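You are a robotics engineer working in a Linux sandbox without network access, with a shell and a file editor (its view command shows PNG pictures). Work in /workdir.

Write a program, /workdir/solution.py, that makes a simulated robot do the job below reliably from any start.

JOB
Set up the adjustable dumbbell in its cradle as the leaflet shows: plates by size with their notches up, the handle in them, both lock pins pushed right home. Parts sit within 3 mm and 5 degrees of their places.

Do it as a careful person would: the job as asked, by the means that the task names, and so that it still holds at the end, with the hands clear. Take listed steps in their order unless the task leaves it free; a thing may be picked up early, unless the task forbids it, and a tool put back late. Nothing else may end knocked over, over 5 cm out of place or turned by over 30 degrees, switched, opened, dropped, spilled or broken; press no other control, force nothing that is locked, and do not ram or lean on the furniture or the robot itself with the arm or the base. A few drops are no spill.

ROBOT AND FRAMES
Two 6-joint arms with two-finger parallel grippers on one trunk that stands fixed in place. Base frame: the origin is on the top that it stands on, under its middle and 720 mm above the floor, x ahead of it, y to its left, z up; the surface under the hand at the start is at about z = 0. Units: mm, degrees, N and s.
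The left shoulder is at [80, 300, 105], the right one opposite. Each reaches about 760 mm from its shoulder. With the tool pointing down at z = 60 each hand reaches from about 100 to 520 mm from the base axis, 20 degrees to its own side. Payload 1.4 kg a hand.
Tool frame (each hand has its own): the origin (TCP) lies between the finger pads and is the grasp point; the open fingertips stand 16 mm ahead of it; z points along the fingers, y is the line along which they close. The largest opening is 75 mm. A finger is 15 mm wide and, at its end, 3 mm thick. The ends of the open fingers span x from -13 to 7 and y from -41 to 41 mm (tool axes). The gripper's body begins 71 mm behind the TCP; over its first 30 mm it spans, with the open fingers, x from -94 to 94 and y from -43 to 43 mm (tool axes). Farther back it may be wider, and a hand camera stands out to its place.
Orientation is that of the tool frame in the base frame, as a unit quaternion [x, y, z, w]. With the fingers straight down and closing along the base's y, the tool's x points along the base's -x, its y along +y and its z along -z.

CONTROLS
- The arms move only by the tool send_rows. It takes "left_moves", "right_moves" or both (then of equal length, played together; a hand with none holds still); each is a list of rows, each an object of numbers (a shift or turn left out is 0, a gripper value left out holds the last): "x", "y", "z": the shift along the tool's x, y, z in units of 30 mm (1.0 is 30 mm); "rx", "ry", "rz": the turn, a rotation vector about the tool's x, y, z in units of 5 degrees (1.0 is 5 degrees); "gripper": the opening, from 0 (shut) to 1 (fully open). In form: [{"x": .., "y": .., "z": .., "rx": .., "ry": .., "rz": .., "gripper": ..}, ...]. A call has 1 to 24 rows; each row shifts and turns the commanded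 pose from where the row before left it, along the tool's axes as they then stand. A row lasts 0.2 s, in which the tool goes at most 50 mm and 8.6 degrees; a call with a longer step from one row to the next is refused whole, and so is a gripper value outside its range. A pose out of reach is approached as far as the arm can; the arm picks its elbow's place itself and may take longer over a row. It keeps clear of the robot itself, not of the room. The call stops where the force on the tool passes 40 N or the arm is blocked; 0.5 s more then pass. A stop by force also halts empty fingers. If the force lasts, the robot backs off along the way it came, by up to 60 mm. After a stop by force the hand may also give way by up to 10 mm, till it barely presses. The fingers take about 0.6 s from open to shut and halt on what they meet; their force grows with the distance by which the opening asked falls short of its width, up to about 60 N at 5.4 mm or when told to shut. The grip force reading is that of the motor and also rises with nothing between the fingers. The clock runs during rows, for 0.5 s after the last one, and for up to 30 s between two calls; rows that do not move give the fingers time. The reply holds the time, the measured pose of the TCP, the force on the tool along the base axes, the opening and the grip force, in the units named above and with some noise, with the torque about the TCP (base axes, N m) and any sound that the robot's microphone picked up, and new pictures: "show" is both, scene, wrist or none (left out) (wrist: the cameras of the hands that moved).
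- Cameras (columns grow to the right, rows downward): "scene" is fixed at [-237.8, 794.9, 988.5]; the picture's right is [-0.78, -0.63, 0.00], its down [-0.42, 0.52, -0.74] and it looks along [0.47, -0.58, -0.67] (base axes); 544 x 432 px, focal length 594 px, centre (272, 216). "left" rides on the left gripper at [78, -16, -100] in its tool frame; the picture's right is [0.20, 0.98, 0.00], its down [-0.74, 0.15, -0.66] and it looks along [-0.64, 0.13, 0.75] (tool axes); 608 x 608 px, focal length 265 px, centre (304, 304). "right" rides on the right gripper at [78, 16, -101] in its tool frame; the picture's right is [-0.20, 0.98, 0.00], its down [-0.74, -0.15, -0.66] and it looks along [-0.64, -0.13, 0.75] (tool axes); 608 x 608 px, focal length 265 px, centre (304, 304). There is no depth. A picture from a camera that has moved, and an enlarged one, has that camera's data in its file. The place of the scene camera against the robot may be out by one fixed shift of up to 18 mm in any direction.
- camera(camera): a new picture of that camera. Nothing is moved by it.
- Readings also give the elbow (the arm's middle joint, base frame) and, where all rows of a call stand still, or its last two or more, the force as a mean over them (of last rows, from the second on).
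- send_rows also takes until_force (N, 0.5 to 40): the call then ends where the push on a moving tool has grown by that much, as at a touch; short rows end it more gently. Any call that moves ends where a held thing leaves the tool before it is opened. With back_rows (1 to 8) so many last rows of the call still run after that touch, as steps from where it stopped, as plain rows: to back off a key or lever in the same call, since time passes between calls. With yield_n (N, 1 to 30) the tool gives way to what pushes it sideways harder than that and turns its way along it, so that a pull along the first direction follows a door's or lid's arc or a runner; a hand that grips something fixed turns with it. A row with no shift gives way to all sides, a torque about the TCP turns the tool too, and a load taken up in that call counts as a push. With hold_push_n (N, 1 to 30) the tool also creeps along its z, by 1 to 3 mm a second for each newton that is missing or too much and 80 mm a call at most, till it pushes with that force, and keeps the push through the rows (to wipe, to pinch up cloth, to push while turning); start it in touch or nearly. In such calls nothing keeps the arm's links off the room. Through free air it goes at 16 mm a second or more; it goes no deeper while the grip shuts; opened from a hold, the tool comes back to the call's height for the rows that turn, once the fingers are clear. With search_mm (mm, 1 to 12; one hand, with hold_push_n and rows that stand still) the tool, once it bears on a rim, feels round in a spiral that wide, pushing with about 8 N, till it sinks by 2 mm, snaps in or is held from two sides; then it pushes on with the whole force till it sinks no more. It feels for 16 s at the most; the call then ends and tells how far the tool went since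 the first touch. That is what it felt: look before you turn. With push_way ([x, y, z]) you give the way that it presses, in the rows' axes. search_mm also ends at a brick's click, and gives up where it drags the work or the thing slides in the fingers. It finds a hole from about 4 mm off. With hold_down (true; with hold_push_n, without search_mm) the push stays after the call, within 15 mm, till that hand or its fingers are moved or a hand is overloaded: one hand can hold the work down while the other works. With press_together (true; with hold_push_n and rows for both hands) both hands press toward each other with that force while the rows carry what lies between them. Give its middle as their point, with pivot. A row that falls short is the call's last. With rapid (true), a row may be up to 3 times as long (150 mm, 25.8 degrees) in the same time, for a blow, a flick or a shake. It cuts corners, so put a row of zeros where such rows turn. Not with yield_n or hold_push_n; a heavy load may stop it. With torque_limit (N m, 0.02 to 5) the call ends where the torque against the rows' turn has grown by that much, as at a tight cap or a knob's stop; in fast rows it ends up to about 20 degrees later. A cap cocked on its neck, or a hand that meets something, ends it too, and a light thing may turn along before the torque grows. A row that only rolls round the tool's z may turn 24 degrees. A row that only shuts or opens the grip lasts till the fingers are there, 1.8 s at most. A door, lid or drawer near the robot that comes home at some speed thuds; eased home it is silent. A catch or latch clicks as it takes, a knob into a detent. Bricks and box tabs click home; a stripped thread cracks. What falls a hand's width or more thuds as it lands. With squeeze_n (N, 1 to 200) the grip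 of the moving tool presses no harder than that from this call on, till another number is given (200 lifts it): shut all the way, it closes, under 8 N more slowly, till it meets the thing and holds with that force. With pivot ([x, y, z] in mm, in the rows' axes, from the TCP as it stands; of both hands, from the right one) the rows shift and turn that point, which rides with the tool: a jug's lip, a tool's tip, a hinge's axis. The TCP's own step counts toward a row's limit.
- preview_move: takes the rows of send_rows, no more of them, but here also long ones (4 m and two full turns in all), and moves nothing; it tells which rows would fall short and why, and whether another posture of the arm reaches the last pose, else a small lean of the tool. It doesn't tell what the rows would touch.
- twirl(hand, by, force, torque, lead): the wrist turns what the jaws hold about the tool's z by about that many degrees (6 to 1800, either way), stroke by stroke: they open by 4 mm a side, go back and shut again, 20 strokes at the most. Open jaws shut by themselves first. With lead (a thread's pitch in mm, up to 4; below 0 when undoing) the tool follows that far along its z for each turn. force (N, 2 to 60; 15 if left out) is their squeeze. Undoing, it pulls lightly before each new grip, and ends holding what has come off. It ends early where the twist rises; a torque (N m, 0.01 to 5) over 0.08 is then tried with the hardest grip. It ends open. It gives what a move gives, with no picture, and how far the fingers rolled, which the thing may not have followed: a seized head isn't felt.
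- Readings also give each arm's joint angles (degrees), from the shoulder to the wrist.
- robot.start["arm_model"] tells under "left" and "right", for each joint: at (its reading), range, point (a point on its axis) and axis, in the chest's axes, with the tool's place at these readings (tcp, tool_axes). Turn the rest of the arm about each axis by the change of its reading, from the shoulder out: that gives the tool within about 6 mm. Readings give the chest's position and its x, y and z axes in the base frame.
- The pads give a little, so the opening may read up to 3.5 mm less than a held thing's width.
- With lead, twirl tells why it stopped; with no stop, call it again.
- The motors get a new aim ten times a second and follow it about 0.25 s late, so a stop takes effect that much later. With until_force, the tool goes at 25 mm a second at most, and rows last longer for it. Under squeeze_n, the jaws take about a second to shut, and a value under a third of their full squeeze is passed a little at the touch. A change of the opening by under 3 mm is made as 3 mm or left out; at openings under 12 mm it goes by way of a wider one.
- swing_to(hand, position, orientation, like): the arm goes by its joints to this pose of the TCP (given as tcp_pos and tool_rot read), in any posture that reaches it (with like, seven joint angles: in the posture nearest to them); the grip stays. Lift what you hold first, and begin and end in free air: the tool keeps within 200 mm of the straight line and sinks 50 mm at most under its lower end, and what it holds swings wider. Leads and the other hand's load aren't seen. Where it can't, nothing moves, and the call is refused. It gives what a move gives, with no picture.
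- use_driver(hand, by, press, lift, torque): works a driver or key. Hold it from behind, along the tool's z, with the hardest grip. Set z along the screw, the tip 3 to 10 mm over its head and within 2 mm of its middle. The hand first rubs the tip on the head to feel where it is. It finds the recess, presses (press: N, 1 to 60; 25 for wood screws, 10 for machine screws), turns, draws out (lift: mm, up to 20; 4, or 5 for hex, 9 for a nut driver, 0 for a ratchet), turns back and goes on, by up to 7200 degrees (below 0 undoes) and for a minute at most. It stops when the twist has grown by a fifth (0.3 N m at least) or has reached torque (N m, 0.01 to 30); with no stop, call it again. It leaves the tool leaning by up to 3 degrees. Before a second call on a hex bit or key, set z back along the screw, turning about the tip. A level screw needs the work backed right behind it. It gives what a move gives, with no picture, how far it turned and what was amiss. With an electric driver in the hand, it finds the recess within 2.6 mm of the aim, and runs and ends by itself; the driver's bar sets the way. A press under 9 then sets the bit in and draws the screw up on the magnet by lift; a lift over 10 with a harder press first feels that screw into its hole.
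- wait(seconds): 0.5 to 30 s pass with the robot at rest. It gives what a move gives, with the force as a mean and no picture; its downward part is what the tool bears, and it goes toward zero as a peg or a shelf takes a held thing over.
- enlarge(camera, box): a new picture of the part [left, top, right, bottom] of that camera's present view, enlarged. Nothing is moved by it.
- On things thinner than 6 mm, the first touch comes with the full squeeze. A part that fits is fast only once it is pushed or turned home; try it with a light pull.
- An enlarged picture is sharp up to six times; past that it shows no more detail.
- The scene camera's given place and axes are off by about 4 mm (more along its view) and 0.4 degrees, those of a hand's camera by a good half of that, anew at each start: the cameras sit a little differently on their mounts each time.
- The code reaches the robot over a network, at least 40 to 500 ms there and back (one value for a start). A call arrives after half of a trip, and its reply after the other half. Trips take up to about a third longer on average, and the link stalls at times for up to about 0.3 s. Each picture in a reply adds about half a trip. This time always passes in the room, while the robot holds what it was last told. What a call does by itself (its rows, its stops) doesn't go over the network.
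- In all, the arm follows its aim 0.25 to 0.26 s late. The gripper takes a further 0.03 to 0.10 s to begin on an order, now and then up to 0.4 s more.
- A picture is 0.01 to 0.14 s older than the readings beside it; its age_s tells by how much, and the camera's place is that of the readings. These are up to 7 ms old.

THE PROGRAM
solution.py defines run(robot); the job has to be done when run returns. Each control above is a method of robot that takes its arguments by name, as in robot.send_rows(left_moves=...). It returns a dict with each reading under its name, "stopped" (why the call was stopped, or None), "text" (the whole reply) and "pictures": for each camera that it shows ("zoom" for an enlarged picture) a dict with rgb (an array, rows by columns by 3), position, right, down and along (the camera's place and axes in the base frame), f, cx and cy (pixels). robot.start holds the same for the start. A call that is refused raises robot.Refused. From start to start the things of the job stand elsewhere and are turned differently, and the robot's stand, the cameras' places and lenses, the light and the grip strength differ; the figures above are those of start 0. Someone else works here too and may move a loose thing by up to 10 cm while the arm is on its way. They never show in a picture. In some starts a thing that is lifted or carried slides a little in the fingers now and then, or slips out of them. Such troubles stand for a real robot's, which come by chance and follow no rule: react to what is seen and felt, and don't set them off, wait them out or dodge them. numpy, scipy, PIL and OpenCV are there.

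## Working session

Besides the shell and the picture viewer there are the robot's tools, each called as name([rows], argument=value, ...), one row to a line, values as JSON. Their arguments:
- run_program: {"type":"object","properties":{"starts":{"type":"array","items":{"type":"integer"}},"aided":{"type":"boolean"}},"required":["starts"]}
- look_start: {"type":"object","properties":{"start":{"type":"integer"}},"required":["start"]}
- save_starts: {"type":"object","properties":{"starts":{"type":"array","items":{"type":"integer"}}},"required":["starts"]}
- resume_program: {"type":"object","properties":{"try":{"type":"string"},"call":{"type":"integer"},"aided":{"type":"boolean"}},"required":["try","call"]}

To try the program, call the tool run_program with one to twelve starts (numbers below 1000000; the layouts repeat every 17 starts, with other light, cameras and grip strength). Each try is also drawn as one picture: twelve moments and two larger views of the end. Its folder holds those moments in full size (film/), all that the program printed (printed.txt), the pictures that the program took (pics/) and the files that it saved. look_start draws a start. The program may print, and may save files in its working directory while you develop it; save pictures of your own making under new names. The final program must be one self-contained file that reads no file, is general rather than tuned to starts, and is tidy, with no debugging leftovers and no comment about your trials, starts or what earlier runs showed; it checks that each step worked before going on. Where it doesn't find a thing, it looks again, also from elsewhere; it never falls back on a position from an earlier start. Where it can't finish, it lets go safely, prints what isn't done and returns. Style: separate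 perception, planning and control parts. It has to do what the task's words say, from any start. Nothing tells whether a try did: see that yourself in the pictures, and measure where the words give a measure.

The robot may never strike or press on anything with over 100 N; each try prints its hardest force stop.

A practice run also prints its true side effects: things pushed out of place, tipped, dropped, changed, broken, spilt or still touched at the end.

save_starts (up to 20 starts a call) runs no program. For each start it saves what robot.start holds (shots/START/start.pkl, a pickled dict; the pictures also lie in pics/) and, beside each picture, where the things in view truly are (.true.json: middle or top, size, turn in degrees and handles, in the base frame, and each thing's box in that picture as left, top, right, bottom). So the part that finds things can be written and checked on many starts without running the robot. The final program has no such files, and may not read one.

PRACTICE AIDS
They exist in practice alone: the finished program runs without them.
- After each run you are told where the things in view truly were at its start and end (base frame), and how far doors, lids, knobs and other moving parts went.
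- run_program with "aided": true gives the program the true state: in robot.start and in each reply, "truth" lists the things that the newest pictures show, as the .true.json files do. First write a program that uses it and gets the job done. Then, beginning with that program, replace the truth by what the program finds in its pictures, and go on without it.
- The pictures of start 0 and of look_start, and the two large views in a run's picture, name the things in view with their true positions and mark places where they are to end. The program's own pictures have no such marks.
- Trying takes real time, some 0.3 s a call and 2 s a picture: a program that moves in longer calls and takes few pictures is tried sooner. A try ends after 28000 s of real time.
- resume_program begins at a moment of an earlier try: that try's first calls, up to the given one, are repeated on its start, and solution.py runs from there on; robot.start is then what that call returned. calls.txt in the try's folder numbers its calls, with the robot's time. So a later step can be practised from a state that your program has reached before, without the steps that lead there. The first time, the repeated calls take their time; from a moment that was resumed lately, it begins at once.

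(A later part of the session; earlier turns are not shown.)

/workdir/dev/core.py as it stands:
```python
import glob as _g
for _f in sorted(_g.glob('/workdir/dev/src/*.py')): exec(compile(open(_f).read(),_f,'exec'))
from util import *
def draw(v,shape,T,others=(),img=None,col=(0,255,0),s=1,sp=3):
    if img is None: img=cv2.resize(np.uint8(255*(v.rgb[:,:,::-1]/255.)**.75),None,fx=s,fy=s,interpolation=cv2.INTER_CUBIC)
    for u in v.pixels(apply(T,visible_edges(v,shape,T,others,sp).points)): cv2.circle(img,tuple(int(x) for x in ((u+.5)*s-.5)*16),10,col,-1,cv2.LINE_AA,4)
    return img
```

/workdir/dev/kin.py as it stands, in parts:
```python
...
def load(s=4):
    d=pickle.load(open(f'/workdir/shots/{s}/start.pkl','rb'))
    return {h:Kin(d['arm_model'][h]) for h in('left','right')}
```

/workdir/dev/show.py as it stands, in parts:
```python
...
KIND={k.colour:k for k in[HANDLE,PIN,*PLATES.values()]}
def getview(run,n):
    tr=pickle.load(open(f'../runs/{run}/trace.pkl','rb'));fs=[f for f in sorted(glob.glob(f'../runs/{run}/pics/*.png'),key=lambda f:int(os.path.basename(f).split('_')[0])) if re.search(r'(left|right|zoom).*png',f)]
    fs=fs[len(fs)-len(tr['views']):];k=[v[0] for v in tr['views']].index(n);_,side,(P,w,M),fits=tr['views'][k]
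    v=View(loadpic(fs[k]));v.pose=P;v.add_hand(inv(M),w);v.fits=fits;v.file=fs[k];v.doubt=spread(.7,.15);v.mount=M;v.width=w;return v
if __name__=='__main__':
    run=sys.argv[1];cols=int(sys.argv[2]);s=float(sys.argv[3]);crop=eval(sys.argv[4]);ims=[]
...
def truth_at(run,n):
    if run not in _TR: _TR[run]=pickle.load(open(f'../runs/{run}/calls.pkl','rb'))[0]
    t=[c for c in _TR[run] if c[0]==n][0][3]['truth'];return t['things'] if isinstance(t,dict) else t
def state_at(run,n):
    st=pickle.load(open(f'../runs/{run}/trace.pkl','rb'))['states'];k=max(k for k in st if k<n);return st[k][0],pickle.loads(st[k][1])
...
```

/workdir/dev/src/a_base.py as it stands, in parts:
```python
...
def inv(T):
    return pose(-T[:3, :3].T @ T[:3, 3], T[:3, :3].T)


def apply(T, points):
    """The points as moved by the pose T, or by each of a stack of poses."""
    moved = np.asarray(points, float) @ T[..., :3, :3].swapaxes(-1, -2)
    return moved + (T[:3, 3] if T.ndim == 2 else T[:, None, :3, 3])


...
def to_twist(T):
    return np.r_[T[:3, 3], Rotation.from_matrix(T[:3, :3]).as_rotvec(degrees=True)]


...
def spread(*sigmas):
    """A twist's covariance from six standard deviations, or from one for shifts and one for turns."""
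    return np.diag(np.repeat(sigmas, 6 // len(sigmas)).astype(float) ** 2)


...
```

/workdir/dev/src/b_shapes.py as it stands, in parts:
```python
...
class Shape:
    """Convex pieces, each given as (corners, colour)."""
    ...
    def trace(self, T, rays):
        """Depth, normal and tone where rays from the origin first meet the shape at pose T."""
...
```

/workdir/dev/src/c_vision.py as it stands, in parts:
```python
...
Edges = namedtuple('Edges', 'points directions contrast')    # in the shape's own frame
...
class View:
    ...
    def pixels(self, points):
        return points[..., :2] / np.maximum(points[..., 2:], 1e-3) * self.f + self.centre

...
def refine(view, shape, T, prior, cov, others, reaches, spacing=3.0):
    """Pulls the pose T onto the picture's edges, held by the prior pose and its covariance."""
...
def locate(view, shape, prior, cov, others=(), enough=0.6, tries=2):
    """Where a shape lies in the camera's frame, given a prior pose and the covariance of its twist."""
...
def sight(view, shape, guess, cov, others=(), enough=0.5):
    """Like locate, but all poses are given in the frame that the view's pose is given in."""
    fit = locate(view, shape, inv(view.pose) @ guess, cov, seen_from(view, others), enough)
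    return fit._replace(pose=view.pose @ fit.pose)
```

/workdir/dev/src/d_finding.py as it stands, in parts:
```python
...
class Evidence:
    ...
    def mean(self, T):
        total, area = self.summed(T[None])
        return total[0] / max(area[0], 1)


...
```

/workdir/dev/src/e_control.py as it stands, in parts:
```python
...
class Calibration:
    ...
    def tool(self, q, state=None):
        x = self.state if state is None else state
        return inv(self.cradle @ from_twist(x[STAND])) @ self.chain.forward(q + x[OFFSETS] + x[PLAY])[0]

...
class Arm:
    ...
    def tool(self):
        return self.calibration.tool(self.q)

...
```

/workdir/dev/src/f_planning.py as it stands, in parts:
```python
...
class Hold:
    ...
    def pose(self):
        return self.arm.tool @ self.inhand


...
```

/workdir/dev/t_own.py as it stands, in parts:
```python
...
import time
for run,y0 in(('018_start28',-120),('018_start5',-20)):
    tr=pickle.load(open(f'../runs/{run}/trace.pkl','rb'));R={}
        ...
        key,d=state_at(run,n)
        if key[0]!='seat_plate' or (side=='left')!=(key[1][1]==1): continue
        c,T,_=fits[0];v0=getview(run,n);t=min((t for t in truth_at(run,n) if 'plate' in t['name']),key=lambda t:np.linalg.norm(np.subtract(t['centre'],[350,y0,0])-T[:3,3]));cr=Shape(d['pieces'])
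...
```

View /tmp/a.png

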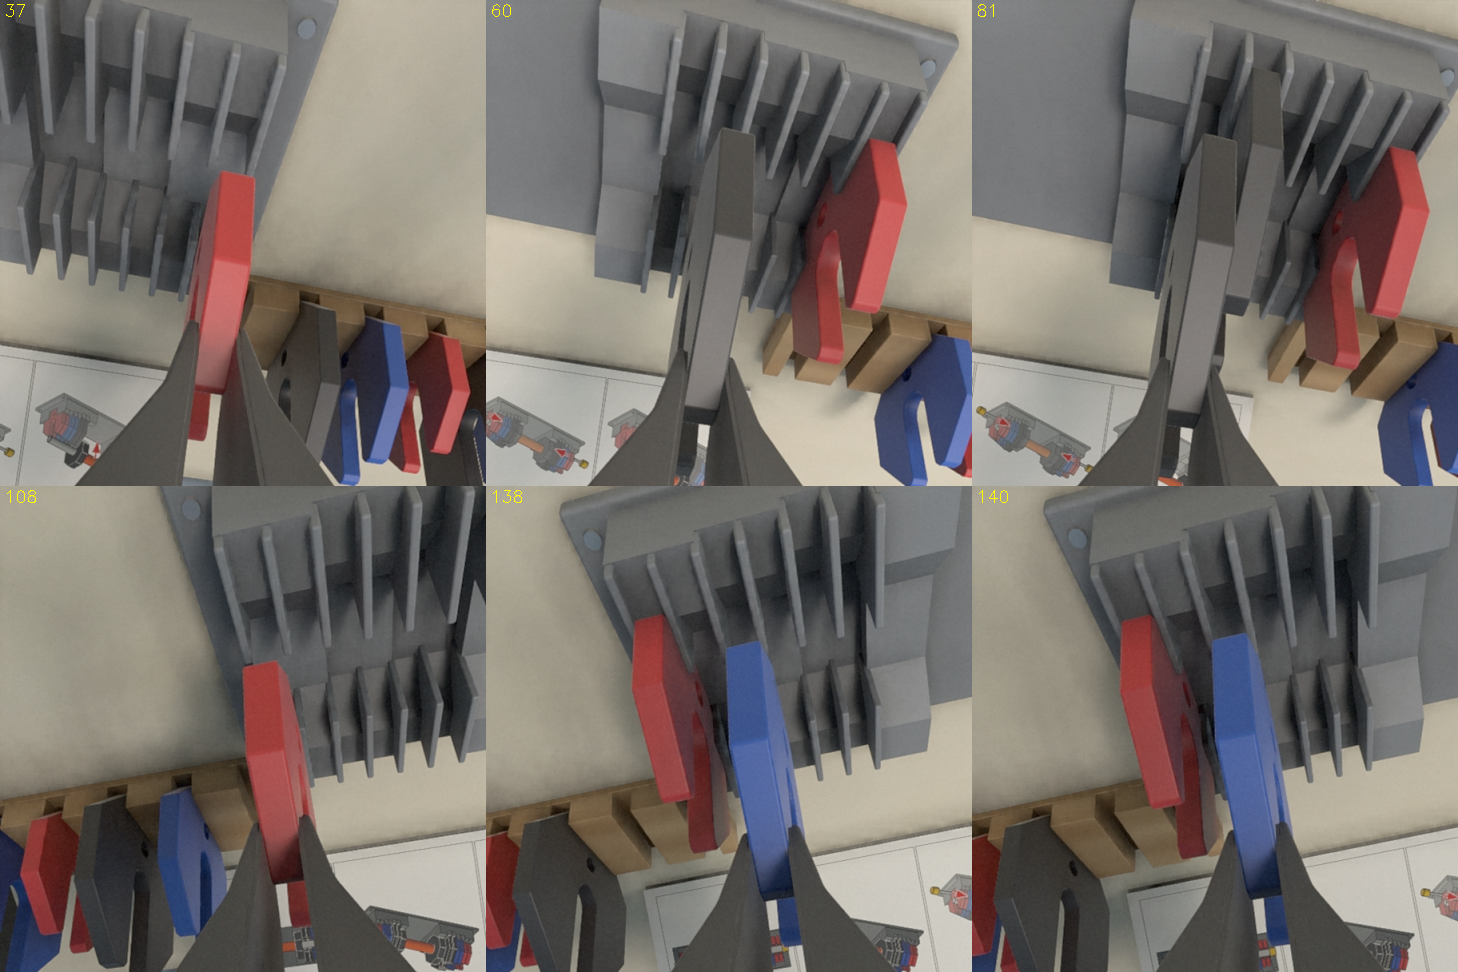

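```bash
cd /workdir/dev; export OMP_NUM_THREADS=1 OPENBLAS_NUM_THREADS=1; cat > t_own2.py <<'E'
from show import *
import time,os,copyreg
def cases():
    out=[]
    for run,y0 in(('018_start28',-120),('018_start5',-20)):
        tr=pickle.load(open(f'../runs/{run}/trace.pkl','rb'))
        for n,side,_,fits in tr['views'][:80]:
            if len(fits)!=1 or abs(fits[0][1][0,3])>10: continue
            key,d=state_at(run,n)
            if key[0]!='seat_plate' or (side=='left')!=(key[1][1]==1): continue
            c,T,_=fits[0];v=getview(run,n);t=min((t for t in truth_at(run,n) if 'plate' in t['name']),key=lambda t:np.linalg.norm(np.subtract(t['centre'],[350,y0,0])-T[:3,3]));cr=Shape(d['pieces'])
            g=locate(v,cr,inv(v.pose),spread(1,.2),[(KIND[c].shape,inv(v.pose)@T)]);v.pose=inv(g.pose)
            out.append((run,n,c,T,v.pose,np.subtract(t['centre'],[350,y0,0]),t['yaw']+90,t['tilt'],key[1][1]))
    return out
if not os.path.exists('/tmp/own.pkl'): pickle.dump(cases(),open('/tmp/own.pkl','wb'))
CS=pickle.load(open('/tmp/own.pkl','rb'))
if __name__=='__main__':
    for run,n,c,T,P,tc,ty,tt,e in CS:
        v=getview(run,n);tool=P@inv(v.mount);H=inv(tool)@T
        pad=tool@pose((H[0,3],0,H[2,3]),Rotation.from_euler('y',np.degrees(np.arctan2(H[0,2],H[2,2])),degrees=True).as_matrix())
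        x=to_twist(pad)
        print(run[-7:],n,c,e,'w %.1f'%v.width,'true',tc,ty,tt,'fit',to_twist(T).round(1),'pad',x.round(1))
E
python3 -W ignore t_own2.py | cut -c1-200
```

```text
start28 35 red 1 w 9.6 true [ -4. 146. 113.] 0.0 1 fit [ -2.3 146.2 111.7   0.6  -0.1   0.1] pad [ -2.3 146.3 111.7   0.5  -0.1  -0.6]
start28 37 red 1 w 9.6 true [ -1. 153.  92.] 0.0 1 fit [  0.4 152.9  91.1   0.3   0.2  -0.1] pad [  0.4 153.   91.1   0.3   0.2  -0.7]
start28 40 red 1 w 9.6 true [  0. 153.  66.] 0.0 1 fit [  0.6 151.8  66.5  -0.1  -1.9  -1.3] pad [  0.6 153.   66.5   0.1  -1.9  -0.5]
start28 45 red 1 w 15.6 true [  0. 153.  62.] 0.0 0 fit [  1.  151.9  60.9  -1.    0.5  -0.4] pad [  1.  153.8  60.9   0.1   0.5  -0.4]
start28 56 black 1 w 9.8 true [ -3.  94. 120.] 0.0 1 fit [ -1.3  93.6 118.9   0.3   0.2  -0.4] pad [ -1.3  94.2 118.9   1.2   0.2  -0. ]
start28 58 black 1 w 9.8 true [  0.  98. 103.] 0.0 1 fit [  1.4  96.9 101.9   0.2   0.3  -0.1] pad [  1.4  97.4 101.9   1.2   0.3   0.4]
start28 60 black 1 w 9.8 true [  0.  99. 103.] 1.0 1 fit [  1.1  98.6 102.1   0.2  -0.3   0.4] pad [  1.1  99.  102.1   1.1  -0.2   0.8]
start28 62 black 1 w 9.8 true [ -1.  98. 103.] 0.0 1 fit [  0.2  97.7 101.8   0.1  -0.1  -0.2] pad [  0.2  98.2 101.8   1.   -0.1   0.2]
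start28 65 black 1 w 9.8 true [-1. 97. 70.] 0.0 1 fit [-0.2 96.  68.7 -1.2  0.9 -0.9] pad [-0.2 97.2 68.7  1.   0.9  0.4]
start28 70 black 1 w 15.8 true [ 1. 98. 62.] 0.0 0 fit [ 2.  96.8 62.  -1.3 -0.5 -1.2] pad [ 2.  96.9 62.   0.  -0.5  0.3]
start28 81 black 1 w 9.8 true [  0.  80. 119.] 0.0 1 fit [  1.2  79.4 118.8   0.4  -0.7  -0.4] pad [  1.2  79.  118.8   0.5  -0.7  -0.2]
start28 83 black 1 w 9.8 true [ -1.  83. 100.] 0.0 1 fit [ 0.6 82.7 99.1  1.   0.4 -0. ] pad [ 0.6 82.4 99.1  1.2  0.4  0.1]
start28 85 black 1 w 9.8 true [ -1.  86. 104.] 1.0 0 fit [  0.5  86.1 103.3   0.1   0.1  -0.2] pad [  0.5  85.6 103.3   0.1   0.1   0.4]
start28 87 black 1 w 9.8 true [  0.  86. 104.] 1.0 0 fit [  0.9  85.4 103.3  -0.   -0.1   0.2] pad [  0.9  85.  103.3   0.1  -0.1   0.7]
start28 89 black 1 w 9.8 true [-2. 84. 97.] 1.0 0 fit [-1.  83.1 96.5 -0.6  0.2  0.1] pad [-1.  83.2 96.5  0.2  0.2  0.8]
start28 92 black 1 w 9.8 true [ 0. 84. 80.] 1.0 1 fit [ 1.5 82.7 78.7 -0.8 -0.1 -0.5] pad [ 1.5 83.3 78.7  0.5 -0.   0.4]
start28 97 black 1 w 15.8 true [ 1. 84. 62.] 0.0 0 fit [ 1.1 84.9 61.3  0.1  0.8  1.1] pad [ 1.1 83.9 61.3 -0.7  0.8  0.4]
start28 112 red -1 w 9.6 true [   0. -147.  109.] -1.0 1 fit [   0.8 -147.7  107.8   -0.8    0.1   -0.3] pad [   0.8 -147.9  107.8   -0.1    0.1   -0.5]
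start28 114 red -1 w 9.6 true [   0. -153.   95.] -1.0 1 fit [   1.5 -152.9   93.7   -0.3   -0.3   -0.1] pad [   1.5 -153.1   93.7    0.4   -0.3   -0.4]
start28 117 red -1 w 9.6 true [  -2. -153.   64.] 0.0 0 fit [  -1.4 -151.8   63.6    0.2   -0.2    1.3] pad [  -1.4 -153.4   63.6    0.7   -0.2    0.2]
start28 122 red -1 w 15.6 true [  -1. -153.   62.] 0.0 0 fit [   0.9 -153.1   61.8   -0.1   -1.    -0.4] pad [   0.9 -152.4   61.8    0.7   -1.     0.4]
start28 133 blue -1 w 9.7 true [  -5. -121.  114.] 0.0 1 fit [  -3.8 -121.9  112.9   -0.3    0.9   -0. ] pad [  -3.8 -121.9  112.9    0.8    0.9    0.6]
start28 135 blue -1 w 9.7 true [   1. -125.  102.] 0.0 1 fit [   1.9 -125.2  101.     0.1   -0.3   -0.3] pad [   1.9 -125.3  101.     1.2   -0.2    0.6]
start28 138 blue -1 w 9.7 true [   0. -126.   72.] 1.0 1 fit [   0.6 -126.1   71.4    0.1   -0.7    0.7] pad [   0.6 -126.1   71.4    1.    -0.7    0.8]
start28 143 blue -1 w 15.7 true [  -1. -125.   62.] 0.0 0 fit [   0.1 -125.5   61.4   -0.3    0.2    0.3] pad [   0.1 -123.4   61.4    1.4    0.2    0.8]
start28 154 black -1 w 9.7 true [ -4. -95. 122.] 0.0 0 fit [ -2.9 -95.4 120.6  -0.8   0.6  -0.4] pad [ -2.9 -95.5 120.6  -0.    0.6   0.3]
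start28 156 black -1 w 9.7 true [  0. -97. 107.] 1.0 1 fit [  1.4 -97.7 105.5  -0.2  -0.2  -0.1] pad [  1.4 -97.8 105.5   0.6  -0.2   0.5]
start28 159 black -1 w 9.7 true [  0. -98.  71.] 0.0 1 fit [ -0.1 -98.2  70.3   0.1   0.4  -0.4] pad [ -0.1 -98.5  70.3   0.8   0.4   0.5]
start28 164 black -1 w 15.7 true [  0. -97.  62.] 0.0 0 fit [  0.7 -97.8  61.3  -0.3   0.4   0.6] pad [  0.7 -95.4  61.4   1.5   0.4   0.4]
_start5 35 red 1 w 9.7 true [ -4. 146. 108.] 0.0 1 fit [ -2.5 145.9 106.5   0.8  -0.2  -0.8] pad [ -2.5 145.1 106.5   0.7  -0.2  -0.7]
_start5 37 red 1 w 9.7 true [ -2. 152.  95.] 0.0 0 fit [ -0.1 151.8  94.1  -0.   -0.1  -0.3] pad [ -0.1 151.6  94.1  -0.1  -0.1  -0.1]
_start5 39 red 1 w 9.7 true [ -1. 153.  93.] 1.0 0 fit [  0.4 152.6  91.3  -0.   -0.1   0. ] pad [  0.4 152.4  91.3  -0.2  -0.1   0.3]
_start5 42 red 1 w 9.7 true [ -1. 153.  65.] 1.0 0 fit [  0.5 151.8  64.9  -1.5  -1.8  -0.9] pad [  0.5 152.8  64.9  -0.1  -1.8   0.2]
_start5 47 red 1 w 15.6 true [  0. 153.  62.] 0.0 0 fit [  0.8 152.   61.4  -1.6  -0.3  -0.7] pad [  0.8 152.5  61.4  -0.3  -0.3   0.1]
_start5 58 black 1 w 9.9 true [ -4.  93. 121.] 0.0 1 fit [ -2.1  92.9 120.   -0.1  -0.8   0.2] pad [ -2.1  93.1 120.    0.4  -0.8  -0.2]
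_start5 60 black 1 w 9.9 true [ -2.  98. 105.] 0.0 0 fit [  0.2  97.4 104.6  -0.1   0.4   0.1] pad [  0.2  97.6 104.6   0.3   0.4  -0.2]
_start5 63 black 1 w 9.9 true [ 1. 97. 70.] 0.0 1 fit [ 1.8 95.8 69.3 -0.2  0.4 -1. ] pad [ 1.8 97.5 69.4  0.7  0.4 -0. ]
_start5 68 black 1 w 15.9 true [ 0. 98. 62.] 0.0 0 fit [ 2.5 96.8 62.2 -1.1 -1.  -1.3] pad [ 2.5 99.2 62.2  0.8 -1.   0. ]
_start5 79 black 1 w 9.9 true [ -5.  79. 121.] 0.0 1 fit [ -4.2  79.6 119.8   0.6  -1.5   0.7] pad [ -4.2  79.1 119.8   0.   -1.5  -0.2]
_start5 81 black 1 w 9.9 true [  0.  83. 107.] -1.0 1 fit [  0.6  84.2 105.8   0.1  -0.1   0.4] pad [  0.6  84.  105.8  -0.4  -0.1  -0.6]
_start5 84 black 1 w 9.9 true [ 1. 84. 78.] -1.0 1 fit [ 1.1 85.2 76.6 -0.9  0.5  0.5] pad [ 1.1 84.5 76.6 -0.3  0.5 -0.8]
_start5 89 black 1 w 15.9 true [-1. 84. 62.] 0.0 0 fit [ 0.4 83.  61.3 -0.8  0.5 -0.8] pad [ 0.4 82.5 61.3 -0.9  0.6 -0.8]
_start5 104 red -1 w 9.7 true [  -7. -148.  109.] 1.0 1 fit [  -5.1 -149.6  107.7   -0.8    1.5   -0.7] pad [  -5.1 -149.1  107.6   -0.7    1.5    0.6]
_start5 106 red -1 w 9.7 true [   0. -149.   95.] 2.0 1 fit [   1.3 -151.2   93.5    0.2   -0.2   -0.1] pad [   1.3 -150.8   93.5    0.4   -0.2    1.3]
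_start5 108 red -1 w 9.7 true [   1. -152.   93.] 2.0 1 fit [   1.9 -153.6   91.5    0.4   -0.2   -1. ] pad [   1.9 -153.4   91.5    0.3   -0.2    1.2]
_start5 110 red -1 w 9.7 true [  -1. -152.   90.] 2.0 1 fit [   0.1 -154.1   88.7    0.2   -0.2   -0.6] pad [   0.1 -153.9   88.7   -0.1   -0.2    1.8]
_start5 112 red -1 w 9.7 true [  -1. -150.   89.] 3.0 1 fit [   0.1 -152.    88.2    0.4   -0.1    0.1] pad [   0.1 -151.8   88.2   -0.1   -0.1    2.7]
_start5 115 red -1 w 9.7 true [  -4. -153.   79.] 1.0 1 fit [  -2.3 -154.1   78.2   -0.4   -0.9   -0.3] pad [  -2.3 -153.6   78.2   -0.2   -0.9    1.7]
_start5 118 red -1 w 9.7 true [  -2. -152.   66.] 1.0 1 fit [  -0.4 -153.9   65.2   -0.8    0.1   -0.7] pad [  -0.4 -153.1   65.2   -0.4    0.1    1.4]
_start5 123 red -1 w 15.6 true [   0. -153.   62.] 0.0 0 fit [   0.6 -152.1   61.4    0.7    0.5    0.5] pad [   0.6 -152.1   61.4   -0.1    0.5    1.3]
_start5 134 blue -1 w 9.7 true [  -5. -120.  116.] 1.0 0 fit [  -3.7 -121.3  115.    -1.3    1.    -0.1] pad [  -3.7 -120.9  115.     0.7    1.1    0.5]
_start5 136 blue -1 w 9.7 true [  -1. -123.  102.] 1.0 2 fit [   0.4 -124.5  100.8   -0.2   -0.     0. ] pad [   0.4 -124.1  100.8    2.2   -0.     0.6]
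_start5 138 blue -1 w 9.7 true [   0. -122.   98.] 1.0 2 fit [   1.1 -124.3   97.5   -0.3   -0.2    0. ] pad [   1.1 -123.8   97.5    2.2   -0.1    0.6]
_start5 140 blue -1 w 9.7 true [  -1. -123.   95.] 1.0 3 fit [  -0.2 -125.2   94.5    0.1   -0.2    0.3] pad [  -0.2 -124.7   94.5    2.7   -0.2    0.9]
_start5 143 blue -1 w 9.7 true [  -2. -124.   92.] 1.0 3 fit [  -1.5 -125.8   91.6    0.5   -1.     0.3] pad [  -1.5 -125.3   91.7    3.4   -1.     0.7]
_start5 146 blue -1 w 9.7 true [  -2. -124.   92.] 1.0 3 fit [  -1.  -125.7   91.3    0.5   -0.9    0.3] pad [  -1.  -125.1   91.4    3.2   -0.9    0.7]
_start5 149 blue -1 w 9.7 true [  -3. -125.   92.] 1.0 4 fit [  -1.  -126.2   91.2    1.2   -1.4    0.2] pad [  -1.  -125.5   91.2    3.7   -1.4    0.6]
_start5 152 blue -1 w 9.7 true [  -3. -124.   93.] 0.0 4 fit [  -1.6 -125.3   91.7    0.8   -1.5   -0.3] pad [  -1.6 -125.    91.8    3.1   -1.5    0.6]
_start5 155 blue -1 w 9.7 true [  -2. -124.   93.] 1.0 4 fit [  -0.6 -125.9   91.3    1.5   -1.6    0.6] pad [  -0.6 -125.2   91.4    3.7   -1.6    1.1]
_start5 160 blue -1 w 9.7 true [  -5. -120.  112.] 0.0 1 fit [  -3.9 -122.2  111.    -0.6    0.9   -0.5] pad [  -3.9 -121.6  111.     1.7    0.9    0.4]
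_start5 162 blue -1 w 9.7 true [   0. -123.  101.] 1.0 2 fit [   1.6 -124.1  100.1    0.1   -0.3    0.2] pad [   1.6 -123.6  100.1    2.4   -0.2    1.1]
_start5 164 blue -1 w 9.7 true [  -1. -123.   97.] 0.0 2 fit [   0.2 -124.7   96.1    0.2    0.1   -0.3] pad [   0.2 -124.3   96.1    2.4    0.1    0.7]
_start5 167 blue -1 w 9.7 true [  -2. -124.   92.] 1.0 3 fit [  -0.8 -125.8   91.6    0.6   -1.3    0. ] pad [  -0.8 -125.5   91.6    2.9   -1.3    1. ]
_start5 170 blue -1 w 9.7 true [  -2. -124.   93.] 1.0 3 fit [  -0.9 -125.5   91.8    0.3   -1.5    0.3] pad [  -0.9 -125.2   91.8    2.7   -1.5    1.2]
```

```bash
cd /workdir/dev; export OMP_NUM_THREADS=1 OPENBLAS_NUM_THREADS=1; cat > t_own3.py <<'E'
from t_own2 import *
import show,core
G=refine.__globals__
_ne=G['nearest_edges'];_ve=G['visible_edges']
def ne_w(view,edges,T,reach):
    o,w,r=_ne(view,edges,T,reach);return o,w*np.clip(np.linalg.norm(edges.contrast,axis=1)/1.2,0,1)**2,r
def ve_s(view,shape,T,others,sp):
    e=_ve(view,shape,T,others,sp);k=np.linalg.norm(e.contrast,axis=1)>0.8;return Edges(e.points[k],e.directions[k],e.contrast[k])
VS={}
for run,n,c,T,P,tc,ty,tt,e in CS:
    v=getview(run,n)
    if v.width>12: continue
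    v.pose=P;tool=P@inv(v.mount);H=inv(tool)@T;cr=Shape(state_at(run,n)[1]['pieces'])
    pad=tool@pose((H[0,3],0,H[2,3]),Rotation.from_euler('y',np.degrees(np.arctan2(H[0,2],H[2,2])),degrees=True).as_matrix())
    for name,ne,ve,sh in(('plain',_ne,_ve,'shape'),('nohole',_ne,_ve,'blocks'),('w',ne_w,_ve,'blocks'),('sil',_ne,ve_s,'blocks')):
        G['nearest_edges'],G['visible_edges']=ne,ve
        for sg in(0.2,1.5):
            f=sight(v,getattr(KIND[c],sh),pad,spread(.8,2,.8,sg,.7,sg),[(cr,np.eye(4))],enough=.6);x=to_twist(f.pose);xp=to_twist(pad)
            VS.setdefault((name,sg,c=='black'),[]).append([f.support,f.count,e*(tc[1]-x[1]),e*(x[5]-xp[5]),e*(x[3]-xp[3])])
for k,r in sorted(VS.items()):
    r=np.array(r);print(k,len(r),'mean',r.mean(0).round(2),'sd',r.std(0).round(2),'max dy %.1f'%np.abs(r[:,2]).max())
E
python3 -W ignore t_own3.py | cut -c1-200
```

```text
('nohole', 0.2, False) 34 mean [ 0.32 85.32 -0.32  0.01  0.01] sd [ 0.04 10.58  0.7   0.03  0.02] max dy 2.0
('nohole', 0.2, True) 20 mean [  0.36 101.1    0.04   0.03  -0.01] sd [0.03 9.43 0.36 0.04 0.03] max dy 0.8
('nohole', 1.5, False) 34 mean [ 0.36 85.97 -0.46  0.17  0.29] sd [0.05 9.9  0.88 0.46 0.49] max dy 2.1
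('nohole', 1.5, True) 20 mean [  0.39 102.3    0.26   0.27  -0.31] sd [0.05 9.99 0.68 0.75 0.6 ] max dy 2.6
('plain', 0.2, False) 34 mean [ 0.31 93.06 -0.26 -0.01 -0.  ] sd [ 0.04 10.81  0.71  0.03  0.03] max dy 1.3
('plain', 0.2, True) 20 mean [  0.36 101.1    0.04   0.03  -0.01] sd [0.03 9.43 0.36 0.04 0.03] max dy 0.8
('plain', 1.5, False) 34 mean [ 0.34 92.38 -0.51  0.1   0.15] sd [ 0.05 10.84  0.86  0.53  0.74] max dy 1.9
('plain', 1.5, True) 20 mean [  0.39 102.3    0.26   0.27  -0.31] sd [0.05 9.99 0.68 0.75 0.6 ] max dy 2.6
('sil', 0.2, False) 34 mean [ 0.4  61.    0.02  0.02  0.01] sd [0.08 8.35 0.59 0.02 0.03] max dy 1.1
('sil', 0.2, True) 20 mean [ 0.42 59.45  0.83  0.02 -0.  ] sd [ 0.08 12.06  1.46  0.03  0.04] max dy 5.5
('sil', 1.5, False) 34 mean [ 0.45 64.21 -0.27  0.35  0.31] sd [ 0.1  15.74  0.47  0.76  0.38] max dy 1.2
('sil', 1.5, True) 20 mean [ 0.49 59.6   0.6   0.45 -0.52] sd [ 0.08 12.2   0.7   0.57  0.6 ] max dy 2.3
('w', 0.2, False) 34 mean [ 0.28 85.59 -0.01  0.02  0.01] sd [ 0.06 10.35  0.6   0.03  0.02] max dy 1.1
('w', 0.2, True) 20 mean [  0.25 102.8    0.65   0.02   0.  ] sd [ 0.05 10.53  1.45  0.03  0.05] max dy 5.5
('w', 1.5, False) 34 mean [ 0.31 86.56 -0.37  0.22  0.42] sd [0.07 9.45 0.59 0.49 0.51] max dy 1.5
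('w', 1.5, True) 20 mean [  0.28 102.4    0.39   0.13  -0.34] sd [ 0.05 10.65  0.62  0.36  0.68] max dy 2.3
```

```bash
cd /workdir/dev; export OMP_NUM_THREADS=1 OPENBLAS_NUM_THREADS=1; cat > t_own4.py <<'E'
from t_own2 import *
ims=[]
for run,n,c,T,P,tc,ty,tt,e in CS:
    if (run[-2:],n) not in(('t5',37),('t5',110),('t5',138),('28',135),('t5',81),('28',156)): continue
    v=getview(run,n)
    v.pose=P;tool=P@inv(v.mount);H=inv(tool)@T;cr=Shape(state_at(run,n)[1]['pieces'])
    pad=tool@pose((H[0,3],0,H[2,3]),Rotation.from_euler('y',np.degrees(np.arctan2(H[0,2],H[2,2])),degrees=True).as_matrix())
    f=sight(v,KIND[c].shape,pad,spread(.8,2,.8,.2,.7,.2),[(cr,np.eye(4))],enough=.6)
    s=2;im=draw(v,KIND[c].shape,inv(v.pose)@f.pose,[(cr,inv(v.pose))],s=s,sp=2);im=draw(v,cr,inv(v.pose),[(KIND[c].shape,inv(v.pose)@f.pose)],img=im,col=(0,255,255),s=s)
    u=int(v.pixels(apply(inv(v.pose),f.pose[:3,3]))[0]*s);im=im[200:1150,u-150:u+150].copy();cv2.putText(im,'%d %.1f'%(n,tc[1]-f.pose[1,3]),(4,16),0,.55,(0,255,255));ims.append(im)
cv2.imwrite('/tmp/a.png',np.hstack(ims))
E
python3 -W ignore t_own4.py | cut -c1-200
```

```text
(no output)
```

View /tmp/a.png

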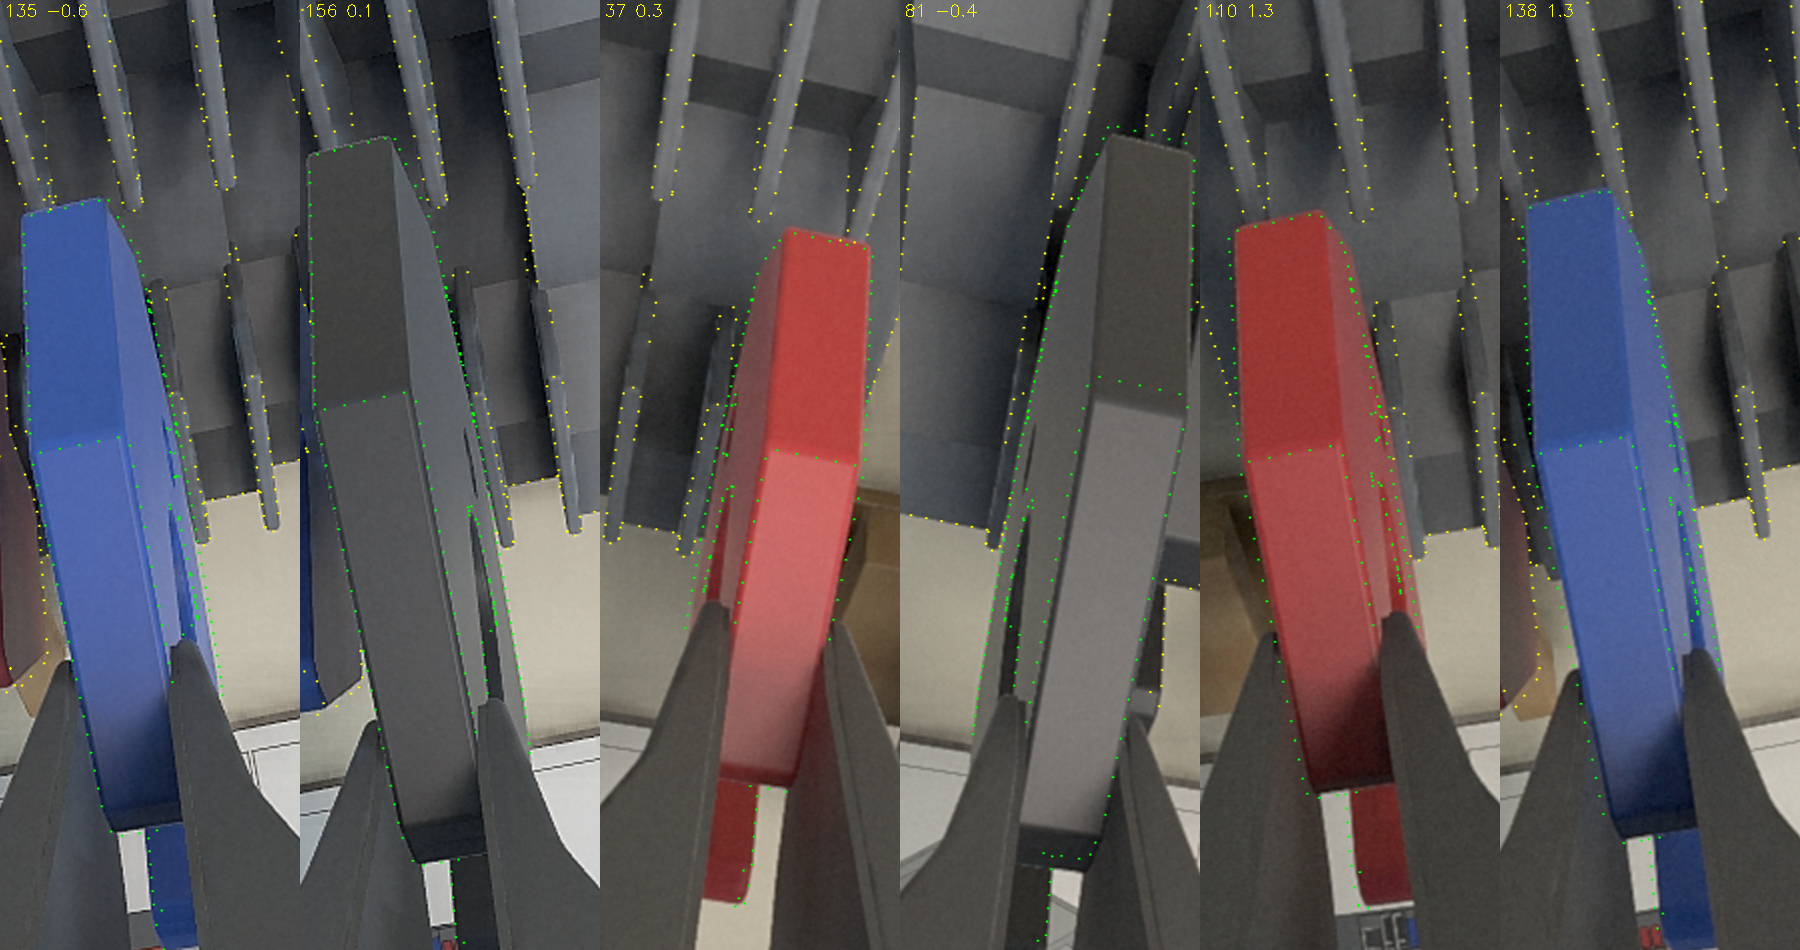

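```bash
cd /workdir; grep -n "^==" runs/017_start3/log.txt | cut -c1-90; awk '/seat_handle/{f=1} f' runs/017_start3/log.txt | cut -c1-140 | head -110
```

```text
1:== ('take_bearings', (1,)) call 0 t 0.0 real 0
11:== ('take_bearings', (-1,)) call 9 t None real 12
23:== ('seat_plate', ('red', 1, 5)) call 20 t None real 27
69:== ('seat_plate', ('red', 1, 4)) call 47 t None real 63
102:== ('seat_plate', ('red', -1, 5)) call 70 t None real 93
145:== ('seat_plate', ('red', -1, 4)) call 95 t None real 129
175:== ('seat_plate', ('blue', 1, 3)) call 116 t None real 157
213:== ('seat_plate', ('blue', 1, 2)) call 143 t None real 196
243:== ('seat_plate', ('blue', -1, 3)) call 164 t None real 229
284:== ('seat_plate', ('blue', -1, 2)) call 193 t None real 272
314:== ('seat_plate', ('black', 1, 1)) call 214 t None real 304
349:== ('seat_plate', ('black', 1, 0)) call 239 t None real 349
384:== ('seat_plate', ('black', -1, 1)) call 263 t None real 399
421:== ('seat_plate', ('black', -1, 0)) call 289 t None real 460
472:== ('seat_plate', ('black', -1, 0)) call 321 t None real 554
499:== ('seat_handle', ()) call 339 t None real 596
595:== ('insert_pin', (1,)) call 399 t None real 743
640:== ('insert_pin', (1,)) call 436 t None real 817
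647:== ('insert_pin', (1,)) call 439 t None real 823
671:== ('insert_pin', (1,)) call 454 t None real 851
695:== ('insert_pin', (1,)) call 468 t None real 877
== ('seat_handle', ()) call 339 t None real 596
  go 340 r [-132.  -73.  166.] err [-1.5 -0.7  2.   0.  -0.1 -0.2] F [0.8 0.6 0. ] w 75.1 
  orient 341 r 0.54 1832 
  sight 341 orange 0.63 357 [-146.7  -30.5   39.5    0.2   -0.   -22. ] true-est [-0.3 -0.5  0.5] y68.0 t0
 found handle [[-147.0, -31.0, 39.0, 0.0, -0.0, -22.0]]
  go 342 r [-148.  -31.  142.] err [ 1.3  0.8  1.6  0.3 -0.4  0.1] F [0.5 0.6 0. ] w 59.9 
  orient 343 r 0.55 1630 
  sight 343 orange 0.59 370 [-146.5  -31.8   39.8    0.6   -0.1  -22. ] true-est [-0.5  0.8  0.2] y68.0 t0
  go 344 r [-147.  -32.   93.] err [-1.1  1.2 -1.5 -0.4  0.3  0.1] F [ 0.  -0.3  1.2] w 59.9 
  orient 345 r 0.48 1146 
  sight 345 orange 0.55 324 [-146.4  -31.6   39.9    0.5   -0.   -21.8] true-est [-0.6  0.6  0.1] y68.0 t0
  go 346 r [-147.  -32.   43.] err [ 0.4  0.8  0.8  0.1 -0.1 -0.3] F [0.  0.4 0.2] w 59.9 
  grip 347 0 26.8 
  go 348 r [-146.  -31.  173.] err [ 2.6 -1.5  1.7  0.2 -0.2  0.2] F [-0.8 -0.6 -7.4] w 26.8 
  orient 349 r 0.53 436 
  sight 349 orange 0.56 186 [-142.9  -33.   170.9   -0.2    0.2  -22.1] true-est [-3.1  1.   0.1] y68.0 t0
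  go 350 l [ -4. 244. 227.] err [ 3.5  0.1 -0.9  0.2  0.1  0.3] F [-0.6 -0.6 -1.9] w 75.1 
  go 351 r [ -0.   0. 171.] err [-2.   1.   0.8  0.1 -0.5  0.1] F [-2.2 -0.7 -7.3] w 26.8 
  orient 352 r 0.62 415 
  sight 352 orange 0.56 184 [ -1.5   1.5 167.6   0.1  -0.6   0.3] true-est [-1.5 -0.5  1.4] y90.0 t1
  orient 353 l 0.58 1230 
  sight 353 orange 0.59 223 [ -2.9   0.5 167.7   0.3  -0.6   0.5] true-est [-0.1  0.5  1.3] y90.0 t1
  go 354 r [  2.   1. 165.] err [ 0.4 -0.5  1.2  0.3  0.1 -0.3] F [-1.1 -0.9 -6.1] w 26.8 
  orient 355 r 0.62 447 
  sight 355 orange 0.56 188 [  3.1  -0.4 163.5   0.    0.   -0.3] true-est [-1.1 -0.6  1.5] y89.0 t0
  orient 356 l 0.58 1206 
  sight 356 orange 0.53 183 [  2.4  -1.1 164.1   0.3   0.1  -0.2] true-est [-0.4  0.1  0.9] y89.0 t0
  go 357 r [  1.   1. 131.] err [ 0.2  2.4 -4.3 -0.2  0.2  0. ] F [ 0.1 -0.9 -6.9] w 26.8 
  orient 358 r 0.66 331 
  sight 358 orange 0.61 181 [  4.2   1.1 123.   -0.7   0.1  -0.2] true-est [-1.2 -1.1  1. ] y89.0 t1
  orient 359 l 0.60 1063 
  sight 359 orange 0.49 212 [  2.8   0.1 123.7  -0.4   0.   -0.5] true-est [ 0.2 -0.1  0.3] y89.0 t1
  go 360 r [  1.   1. 130.] err [-1.3 -0.7 -1.  -0.4  0.4  0.5] F [ 0.5  0.5 -6.3] w 26.8 
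  orient 361 r 0.59 367 
  sight 361 orange 0.61 175 [  1.6  -0.3 125.6  -0.8   0.6   0.6] true-est [-1.6 -0.7  1.4] y90.0 t1
  orient 362 l 0.59 1085 
  sight 362 orange 0.45 193 [  1.   -1.2 126.2  -0.5   0.6   0.3] true-est [-1.   0.2  0.8] y90.0 t1
  go 363 r [ 1.  1. 95.] err [-0.3 -0.8  3.3  0.1 -0.1 -0.2] F [-0.3 -0.1 -5.8] w 26.8 
  orient 364 r 0.61 269 
  sight 364 orange 0.59 147 [ 1.4 -0.7 96.4 -0.2 -0.1  0.2] true-est [-1.4 -0.3  1.6] y90.0 t0
  orient 365 l 0.60 1053 
  sight 365 orange 0.47 182 [-0.1 -1.6 96.8 -0.3 -0.1 -0.1] true-est [0.1 0.6 1.2] y90.0 t0
  go 366 r [ 1.  1. 94.] err [-2.2  0.2  3.5 -0.1 -0.1 -0. ] F [ 0.   1.1 -5.5] w 26.8 
  orient 367 r 0.64 277 
  sight 367 orange 0.60 146 [ 1.4 -0.1 95.3 -0.1 -0.1  0.2] true-est [-1.4  0.1  0.7] y90.0 t0
  orient 368 l 0.60 1052 
  sight 368 orange 0.45 181 [ 0.2 -1.  95.6 -0.1 -0.   0. ] true-est [-0.2  1.   0.4] y90.0 t0
  go 369 r [ 1.  1. 93.] err [-0.9  1.8  0.   0.6 -0.1  0. ] F [-1.7 -1.2 -6.4] w 26.8 
  orient 370 r 0.60 264 
  sight 370 orange 0.63 150 [ 1.5  2.  90.5  0.6  0.   0.1] true-est [-1.5 -0.   1.5] y90.0 t0
  orient 371 l 0.59 1062 
  sight 371 orange 0.46 177 [ 0.   1.2 90.6  0.6  0.   0. ] true-est [-0.   0.8  1.4] y90.0 t0
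  go 372 r [ 1.  1. 92.] err [-0.4  1.   0.9  0.4  0.1 -0.1] F [-3.2 -0.5 -7.7] w 26.8 
  orient 373 r 0.61 261 
  sight 373 orange 0.62 150 [ 1.5  2.  90.2  0.4  0.1  0.2] true-est [-1.5 -0.   0.8] y90.0 t0
  orient 374 l 0.59 1061 
  sight 374 orange 0.45 170 [ 0.3  1.2 90.4  0.4  0.2  0.1] true-est [-0.3  0.8  0.6] y90.0 t0
  go 375 r [ 1.  1. 75.] err [-1.3  1.4  9.9  0.7 -0.2 -0.2] F [-3.  -1.3  1.9] w 26.8 
  orient 376 r 0.59 269 
  sight 376 orange 0.62 136 [ 1.5  1.5 81.6  1.7 -0.4  0. ] true-est [-1.5 -0.5  2.4] y90.0 t2
  orient 377 l 0.57 1122 
  sight 377 orange 0.45 177 [ 0.2  0.6 82.1  1.9 -0.3  0.1] true-est [-0.2  0.4  1.9] y90.0 t2
  go 378 r [ 1.  1. 95.] err [-1.6  0.1 -0.8  0.4  0.3  0.2] F [-1.1 -0.1 -6.5] w 26.8 
  orient 379 r 0.59 269 
  sight 379 orange 0.62 145 [ 1.4  0.  91.5  0.2  0.4  0.1] true-est [-1.4 -0.   1.5] y90.0 t0
  orient 380 l 0.60 1055 
  sight 380 orange 0.47 168 [ 0.2 -0.8 92.   0.1  0.4  0. ] true-est [-0.2  0.8  1. ] y90.0 t0
  go 381 r [ 1.  1. 94.] err [-1.2 -0.3  0.2  0.2  0.4 -0. ] F [-0.8  0.  -6.7] w 26.8 
  orient 382 r 0.61 272 
  sight 382 orange 0.62 144 [ 1.4  0.1 91.5  0.2  0.4  0.1] true-est [-1.4 -0.1  1.5] y90.0 t0
  orient 383 l 0.60 1053 
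  sight 383 orange 0.48 170 [ 0.3 -0.8 91.9  0.1  0.4  0. ] true-est [-0.3  0.8  1.1] y90.0 t0
  go 384 r [ 1.  1. 93.] err [-1.4  0.1 -1.7  0.  -0.1  0.1] F [-0.2  1.1 -5.7] w 26.8 
  orient 385 r 0.61 265 
  sight 385 orange 0.62 142 [ 1.3 -0.  88.8  0.  -0.1  0.2] true-est [-1.3  0.   1.2] y90.0 t0
  orient 386 l 0.59 1067 
  sight 386 orange 0.46 187 [ 0.5 -0.8 88.8  0.1  0.   0.2] true-est [-0.5  0.8  1.2] y90.0 t0
  go 387 r [ 1.  1. 93.] err [-0.7 -0.5  2.6 -0.2  0.3  0. ] F [-1.2 -1.8 -6.3] w 26.8 
  orient 388 r 0.63 277 
  sight 388 orange 0.64 148 [ 1.4 -0.  92.8 -0.3  0.3  0.1] true-est [-1.4  0.   1.2] y90.0 t1
  orient 389 l 0.61 1052 
  sight 389 orange 0.45 175 [ 0.5 -0.8 93.2 -0.4  0.3  0.1] true-est [-0.5  0.8  0.8] y90.0 t1
  go 390 r [ 1.  1. 74.] err [-0.7  0.2  2.4 -0.2  0.2  0.1] F [-1.4  0.6 -5.3] w 26.8 
  orient 391 r 0.53 216 
  sight 391 orange 0.69 125 [ 1.3  0.3 73.9 -0.1 -0.   0.1] true-est [-1.3 -0.3  1.1] y90.0 t0
  orient 392 l 0.53 1175 
  sight 392 orange 0.47 153 [ 0.4 -0.1 73.8 -0.   0.1  0.1] true-est [-0.4  0.1  1.2] y90.0 t0
  go 393 r [ 1.  0. 61.] err [-1.   0.9  3.3  0.2 -0.1  0.1] F [-1.6 -1.2 -2.3] w 26.8 
  orient 394 r 0.55 195 
  sight 394 orange 0.64 97 [ 1.4  0.7 61.   0.  -0.2  0.1] true-est [-1.4 -0.7  1. ] y90.0 t0
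  orient 395 l 0.50 1230 
  sight 395 orange 0.35 136 [ 0.3  0.1 60.9  0.1 -0.2 -0. ] true-est [-0.3 -0.1  1.1] y90.0 t0
  grip 397 45 44.8 
  go 398 r [  1.   1. 164.] err [ 5.8 -0.7  0.3  0.3 -0.6  0.1] F [-1.3 -1.4 -0.6] w 44.8 
  orient 399 r 0.54 639 
  sight 399 orange 0.66 276 [ 0.8  0.8 60.9  0.5 -0.3  0.2] true-est [-0.8 -0.8  1.1] y90.0 t0
== ('insert_pin', (1,)) call 399 t None real 743
  go 400 r [ -29. -181.  236.] err [ 1.6 -3.6  0.8 -0.7 -0.8 -0.7] F [1.5 0.2 0.4] w 74.9 
  orient 401 r 0.49 938 
  go 402 l [-103.  270.  166.] err [ 0.4  1.2 -0.8  0.3  0.5 -0.2] F [ 0.4 -0.3  0.8] w 75.1 
  orient 403 l 0.51 932 
  sight 403 yellow 0.46 149 [-117.5  326.1   12.2   -0.1   -0.    -0.5] true-est [-2.2 -1.1 -0.2] y-1.0 t90
 found lock pin [[-117.0, 326.0, 12.0, -0.0, -0.0, -0.0]]
  go 404 l [-117.  345.  111.] err [-1.4 -0.2 -0.   0.1  0.5 -0.3] F [ 0.1 -0.1  0.6] w 50.0 
  orient 405 l 0.53 144 
  sight 405 yellow 0.47 137 [-124.   325.6   12.1   -0.1    0.    -1. ] true-est [ 4.7 -0.6 -0.1] y-1.0 t90
  go 406 l [-124.  345.   66.] err [-1.7 -1.3  0.6 -0.1  0.2  0. ] F [ 0.5 -0.4  0.5] w 50.0 
  orient 407 l 0.00 0 NO
  sight 407 yellow 0.48 134 [-123.9  326.5   12.7   -0.1   -0.    -0.5] true-est [ 4.3 -1.5 -0.7] y-1.0 t90
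  go 408 l [-124.  346.   37.] err [-0.5 -0.5 -0.9  0.  -0.1  0.1] F [0.1 0.1 0.7] w 50.0 
```

```bash
cd /workdir; sed -n 605,645p runs/017_start3/log.txt | cut -c1-140; grep -h orient runs/01[78]_*/log.txt | awk '{c=$5; b=(c<50?0:c<100?50:c<150?100:c<250?150:c<500?250:500); n[b]++; if($6=="NO")no[b]++} END{for(b in n)print b,n[b],no[b]}' | sort -n
```

```text
  go 406 l [-124.  345.   66.] err [-1.7 -1.3  0.6 -0.1  0.2  0. ] F [ 0.5 -0.4  0.5] w 50.0 
  orient 407 l 0.00 0 NO
  sight 407 yellow 0.48 134 [-123.9  326.5   12.7   -0.1   -0.    -0.5] true-est [ 4.3 -1.5 -0.7] y-1.0 t90
  go 408 l [-124.  346.   37.] err [-0.5 -0.5 -0.9  0.  -0.1  0.1] F [0.1 0.1 0.7] w 50.0 
  orient 409 l 0.00 0 NO
  sight 409 yellow 0.47 137 [-123.9  324.8   12.1    0.    -0.    -0.3] true-est [ 4.1  0.2 -0.1] y-1.0 t90
  go 410 l [-124.  344.   21.] err [ 0.1 -1.6 -0.8  0.2 -0.1  0.1] F [-0.6  0.5  0.3] w 50.0 
  grip 411 0 22.7 
  go 412 l [-124.  342.   68.] err [ 2.4  1.4  0.   0.7 -0.6  0.1] F [ 0.   0.1 -1.9] w 22.7 
  go 413 l [-55. 331.  64.] err [ 0.5  0.1 -0.7  0.2  0.2 -0.2] F [-1.6  0.1 -0.1] w 22.7 
  orient 414 l 0.57 79 NO
  sight 414 yellow 0.78 131 [-55.2 313.4  56.3  -0.4   0.3  -0.1] true-est [ 4.3  0.6 -0.6] y-19.0 t90
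  go 415 l [ -1. 288.  43.] err [ 0.8  1.8  0.1  0.3 -0.1 -0.1] F [-0.2 -0.7 -0.9] w 22.7 
  orient 416 l 0.52 220 
  go 417 l [ -1. 279.  43.] err [-3.  -0.6 -1.3  0.2  0.5 -0.2] F [-0.2  0.  -0.3] w 22.7 
  orient 418 l 0.48 259 
  go 419 l [ -1. 277.  43.] err [-0.  -0.  -0.3  0.   0.3  0.1] F [-1.  -0.6 -0.8] w 22.7 
  orient 420 l 0.49 272 
  go 421 l [ -1. 258.  43.] err [-1.3  0.4  0.9 -0.2 -0.1  0. ] F [ 2.   1.4 -0.4] w 22.7 
  orient 422 l 0.51 339 
  go 423 l [ -1. 230.  43.] err [ 0.1 -0.3  0.2 -0.1 -0.4  0.1] F [ 2.1  1.4 -0.3] w 22.7 
  orient 424 l 0.54 449 
  go 425 l [ -1. 200.  43.] err [ 0.7  2.1  0.5 -0.3 -0.2  0.8] F [ 1.4  0.7 -1. ] w 22.7 
  orient 426 l 0.44 632 
  go 427 l [ -1. 174.  43.] err [ 1.9  1.4  0.8 -0.2 -0.4  0.4] F [ 0.6  2.2 -1.8] w 22.7 
  orient 428 l 0.35 623 
  go 429 l [ -1. 174.  43.] err [ 1.1  0.9  1.  -0.3 -0.4  0. ] F [-2.   7.8 -1.1] w 22.7 
  orient 430 l 0.36 624 
  go 431 l [ -1. 174.  43.] err [ 1.6  1.1  1.5 -0.2 -0.2  0.2] F [-2.  12.9  0.8] w 22.7 
  orient 432 l 0.36 612 
  grip 434 40 39.8 
  go 435 l [  1. 203.  69.] err [ 0.7 -0.9  2.6 -0.5 -0.2 -0.1] F [ 0.1  0.3 -1.3] w 39.8 
  orient 436 l 0.36 805 
  sight 436 yellow 0.55 34 [ -0.2 159.9  36.   -0.   -0.    0. ] true-est [ 0.2 -1.9 -1. ] y0.0 t90
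TROUBLE 436 the lock pin does not sit right
== ('insert_pin', (1,)) call 436 t None real 817
  go 437 l [ -1. 197. 160.] err [-1.8  0.7  0.7  0.1 -0.3 -0.1] F [ 0.9  0.  -0.8] w 39.8 
  go 438 l [ -0. 179. 135.] err [-0.9 -1.7  0.1 -0.5  0.4  0.3] F [0.2 0.7 0.8] w 49.7 
  orient 439 l 0.49 1017 
  sight 439 yellow 0.32 57 [ 10.6 176.7  11.8   0.    0.1 118. ] true-est [-43.3 -73.1  23.2] y0.0 t90
 found lock pin []
0 16 16
50 14 14
100 5 
150 25 
250 44 
500 357 
```

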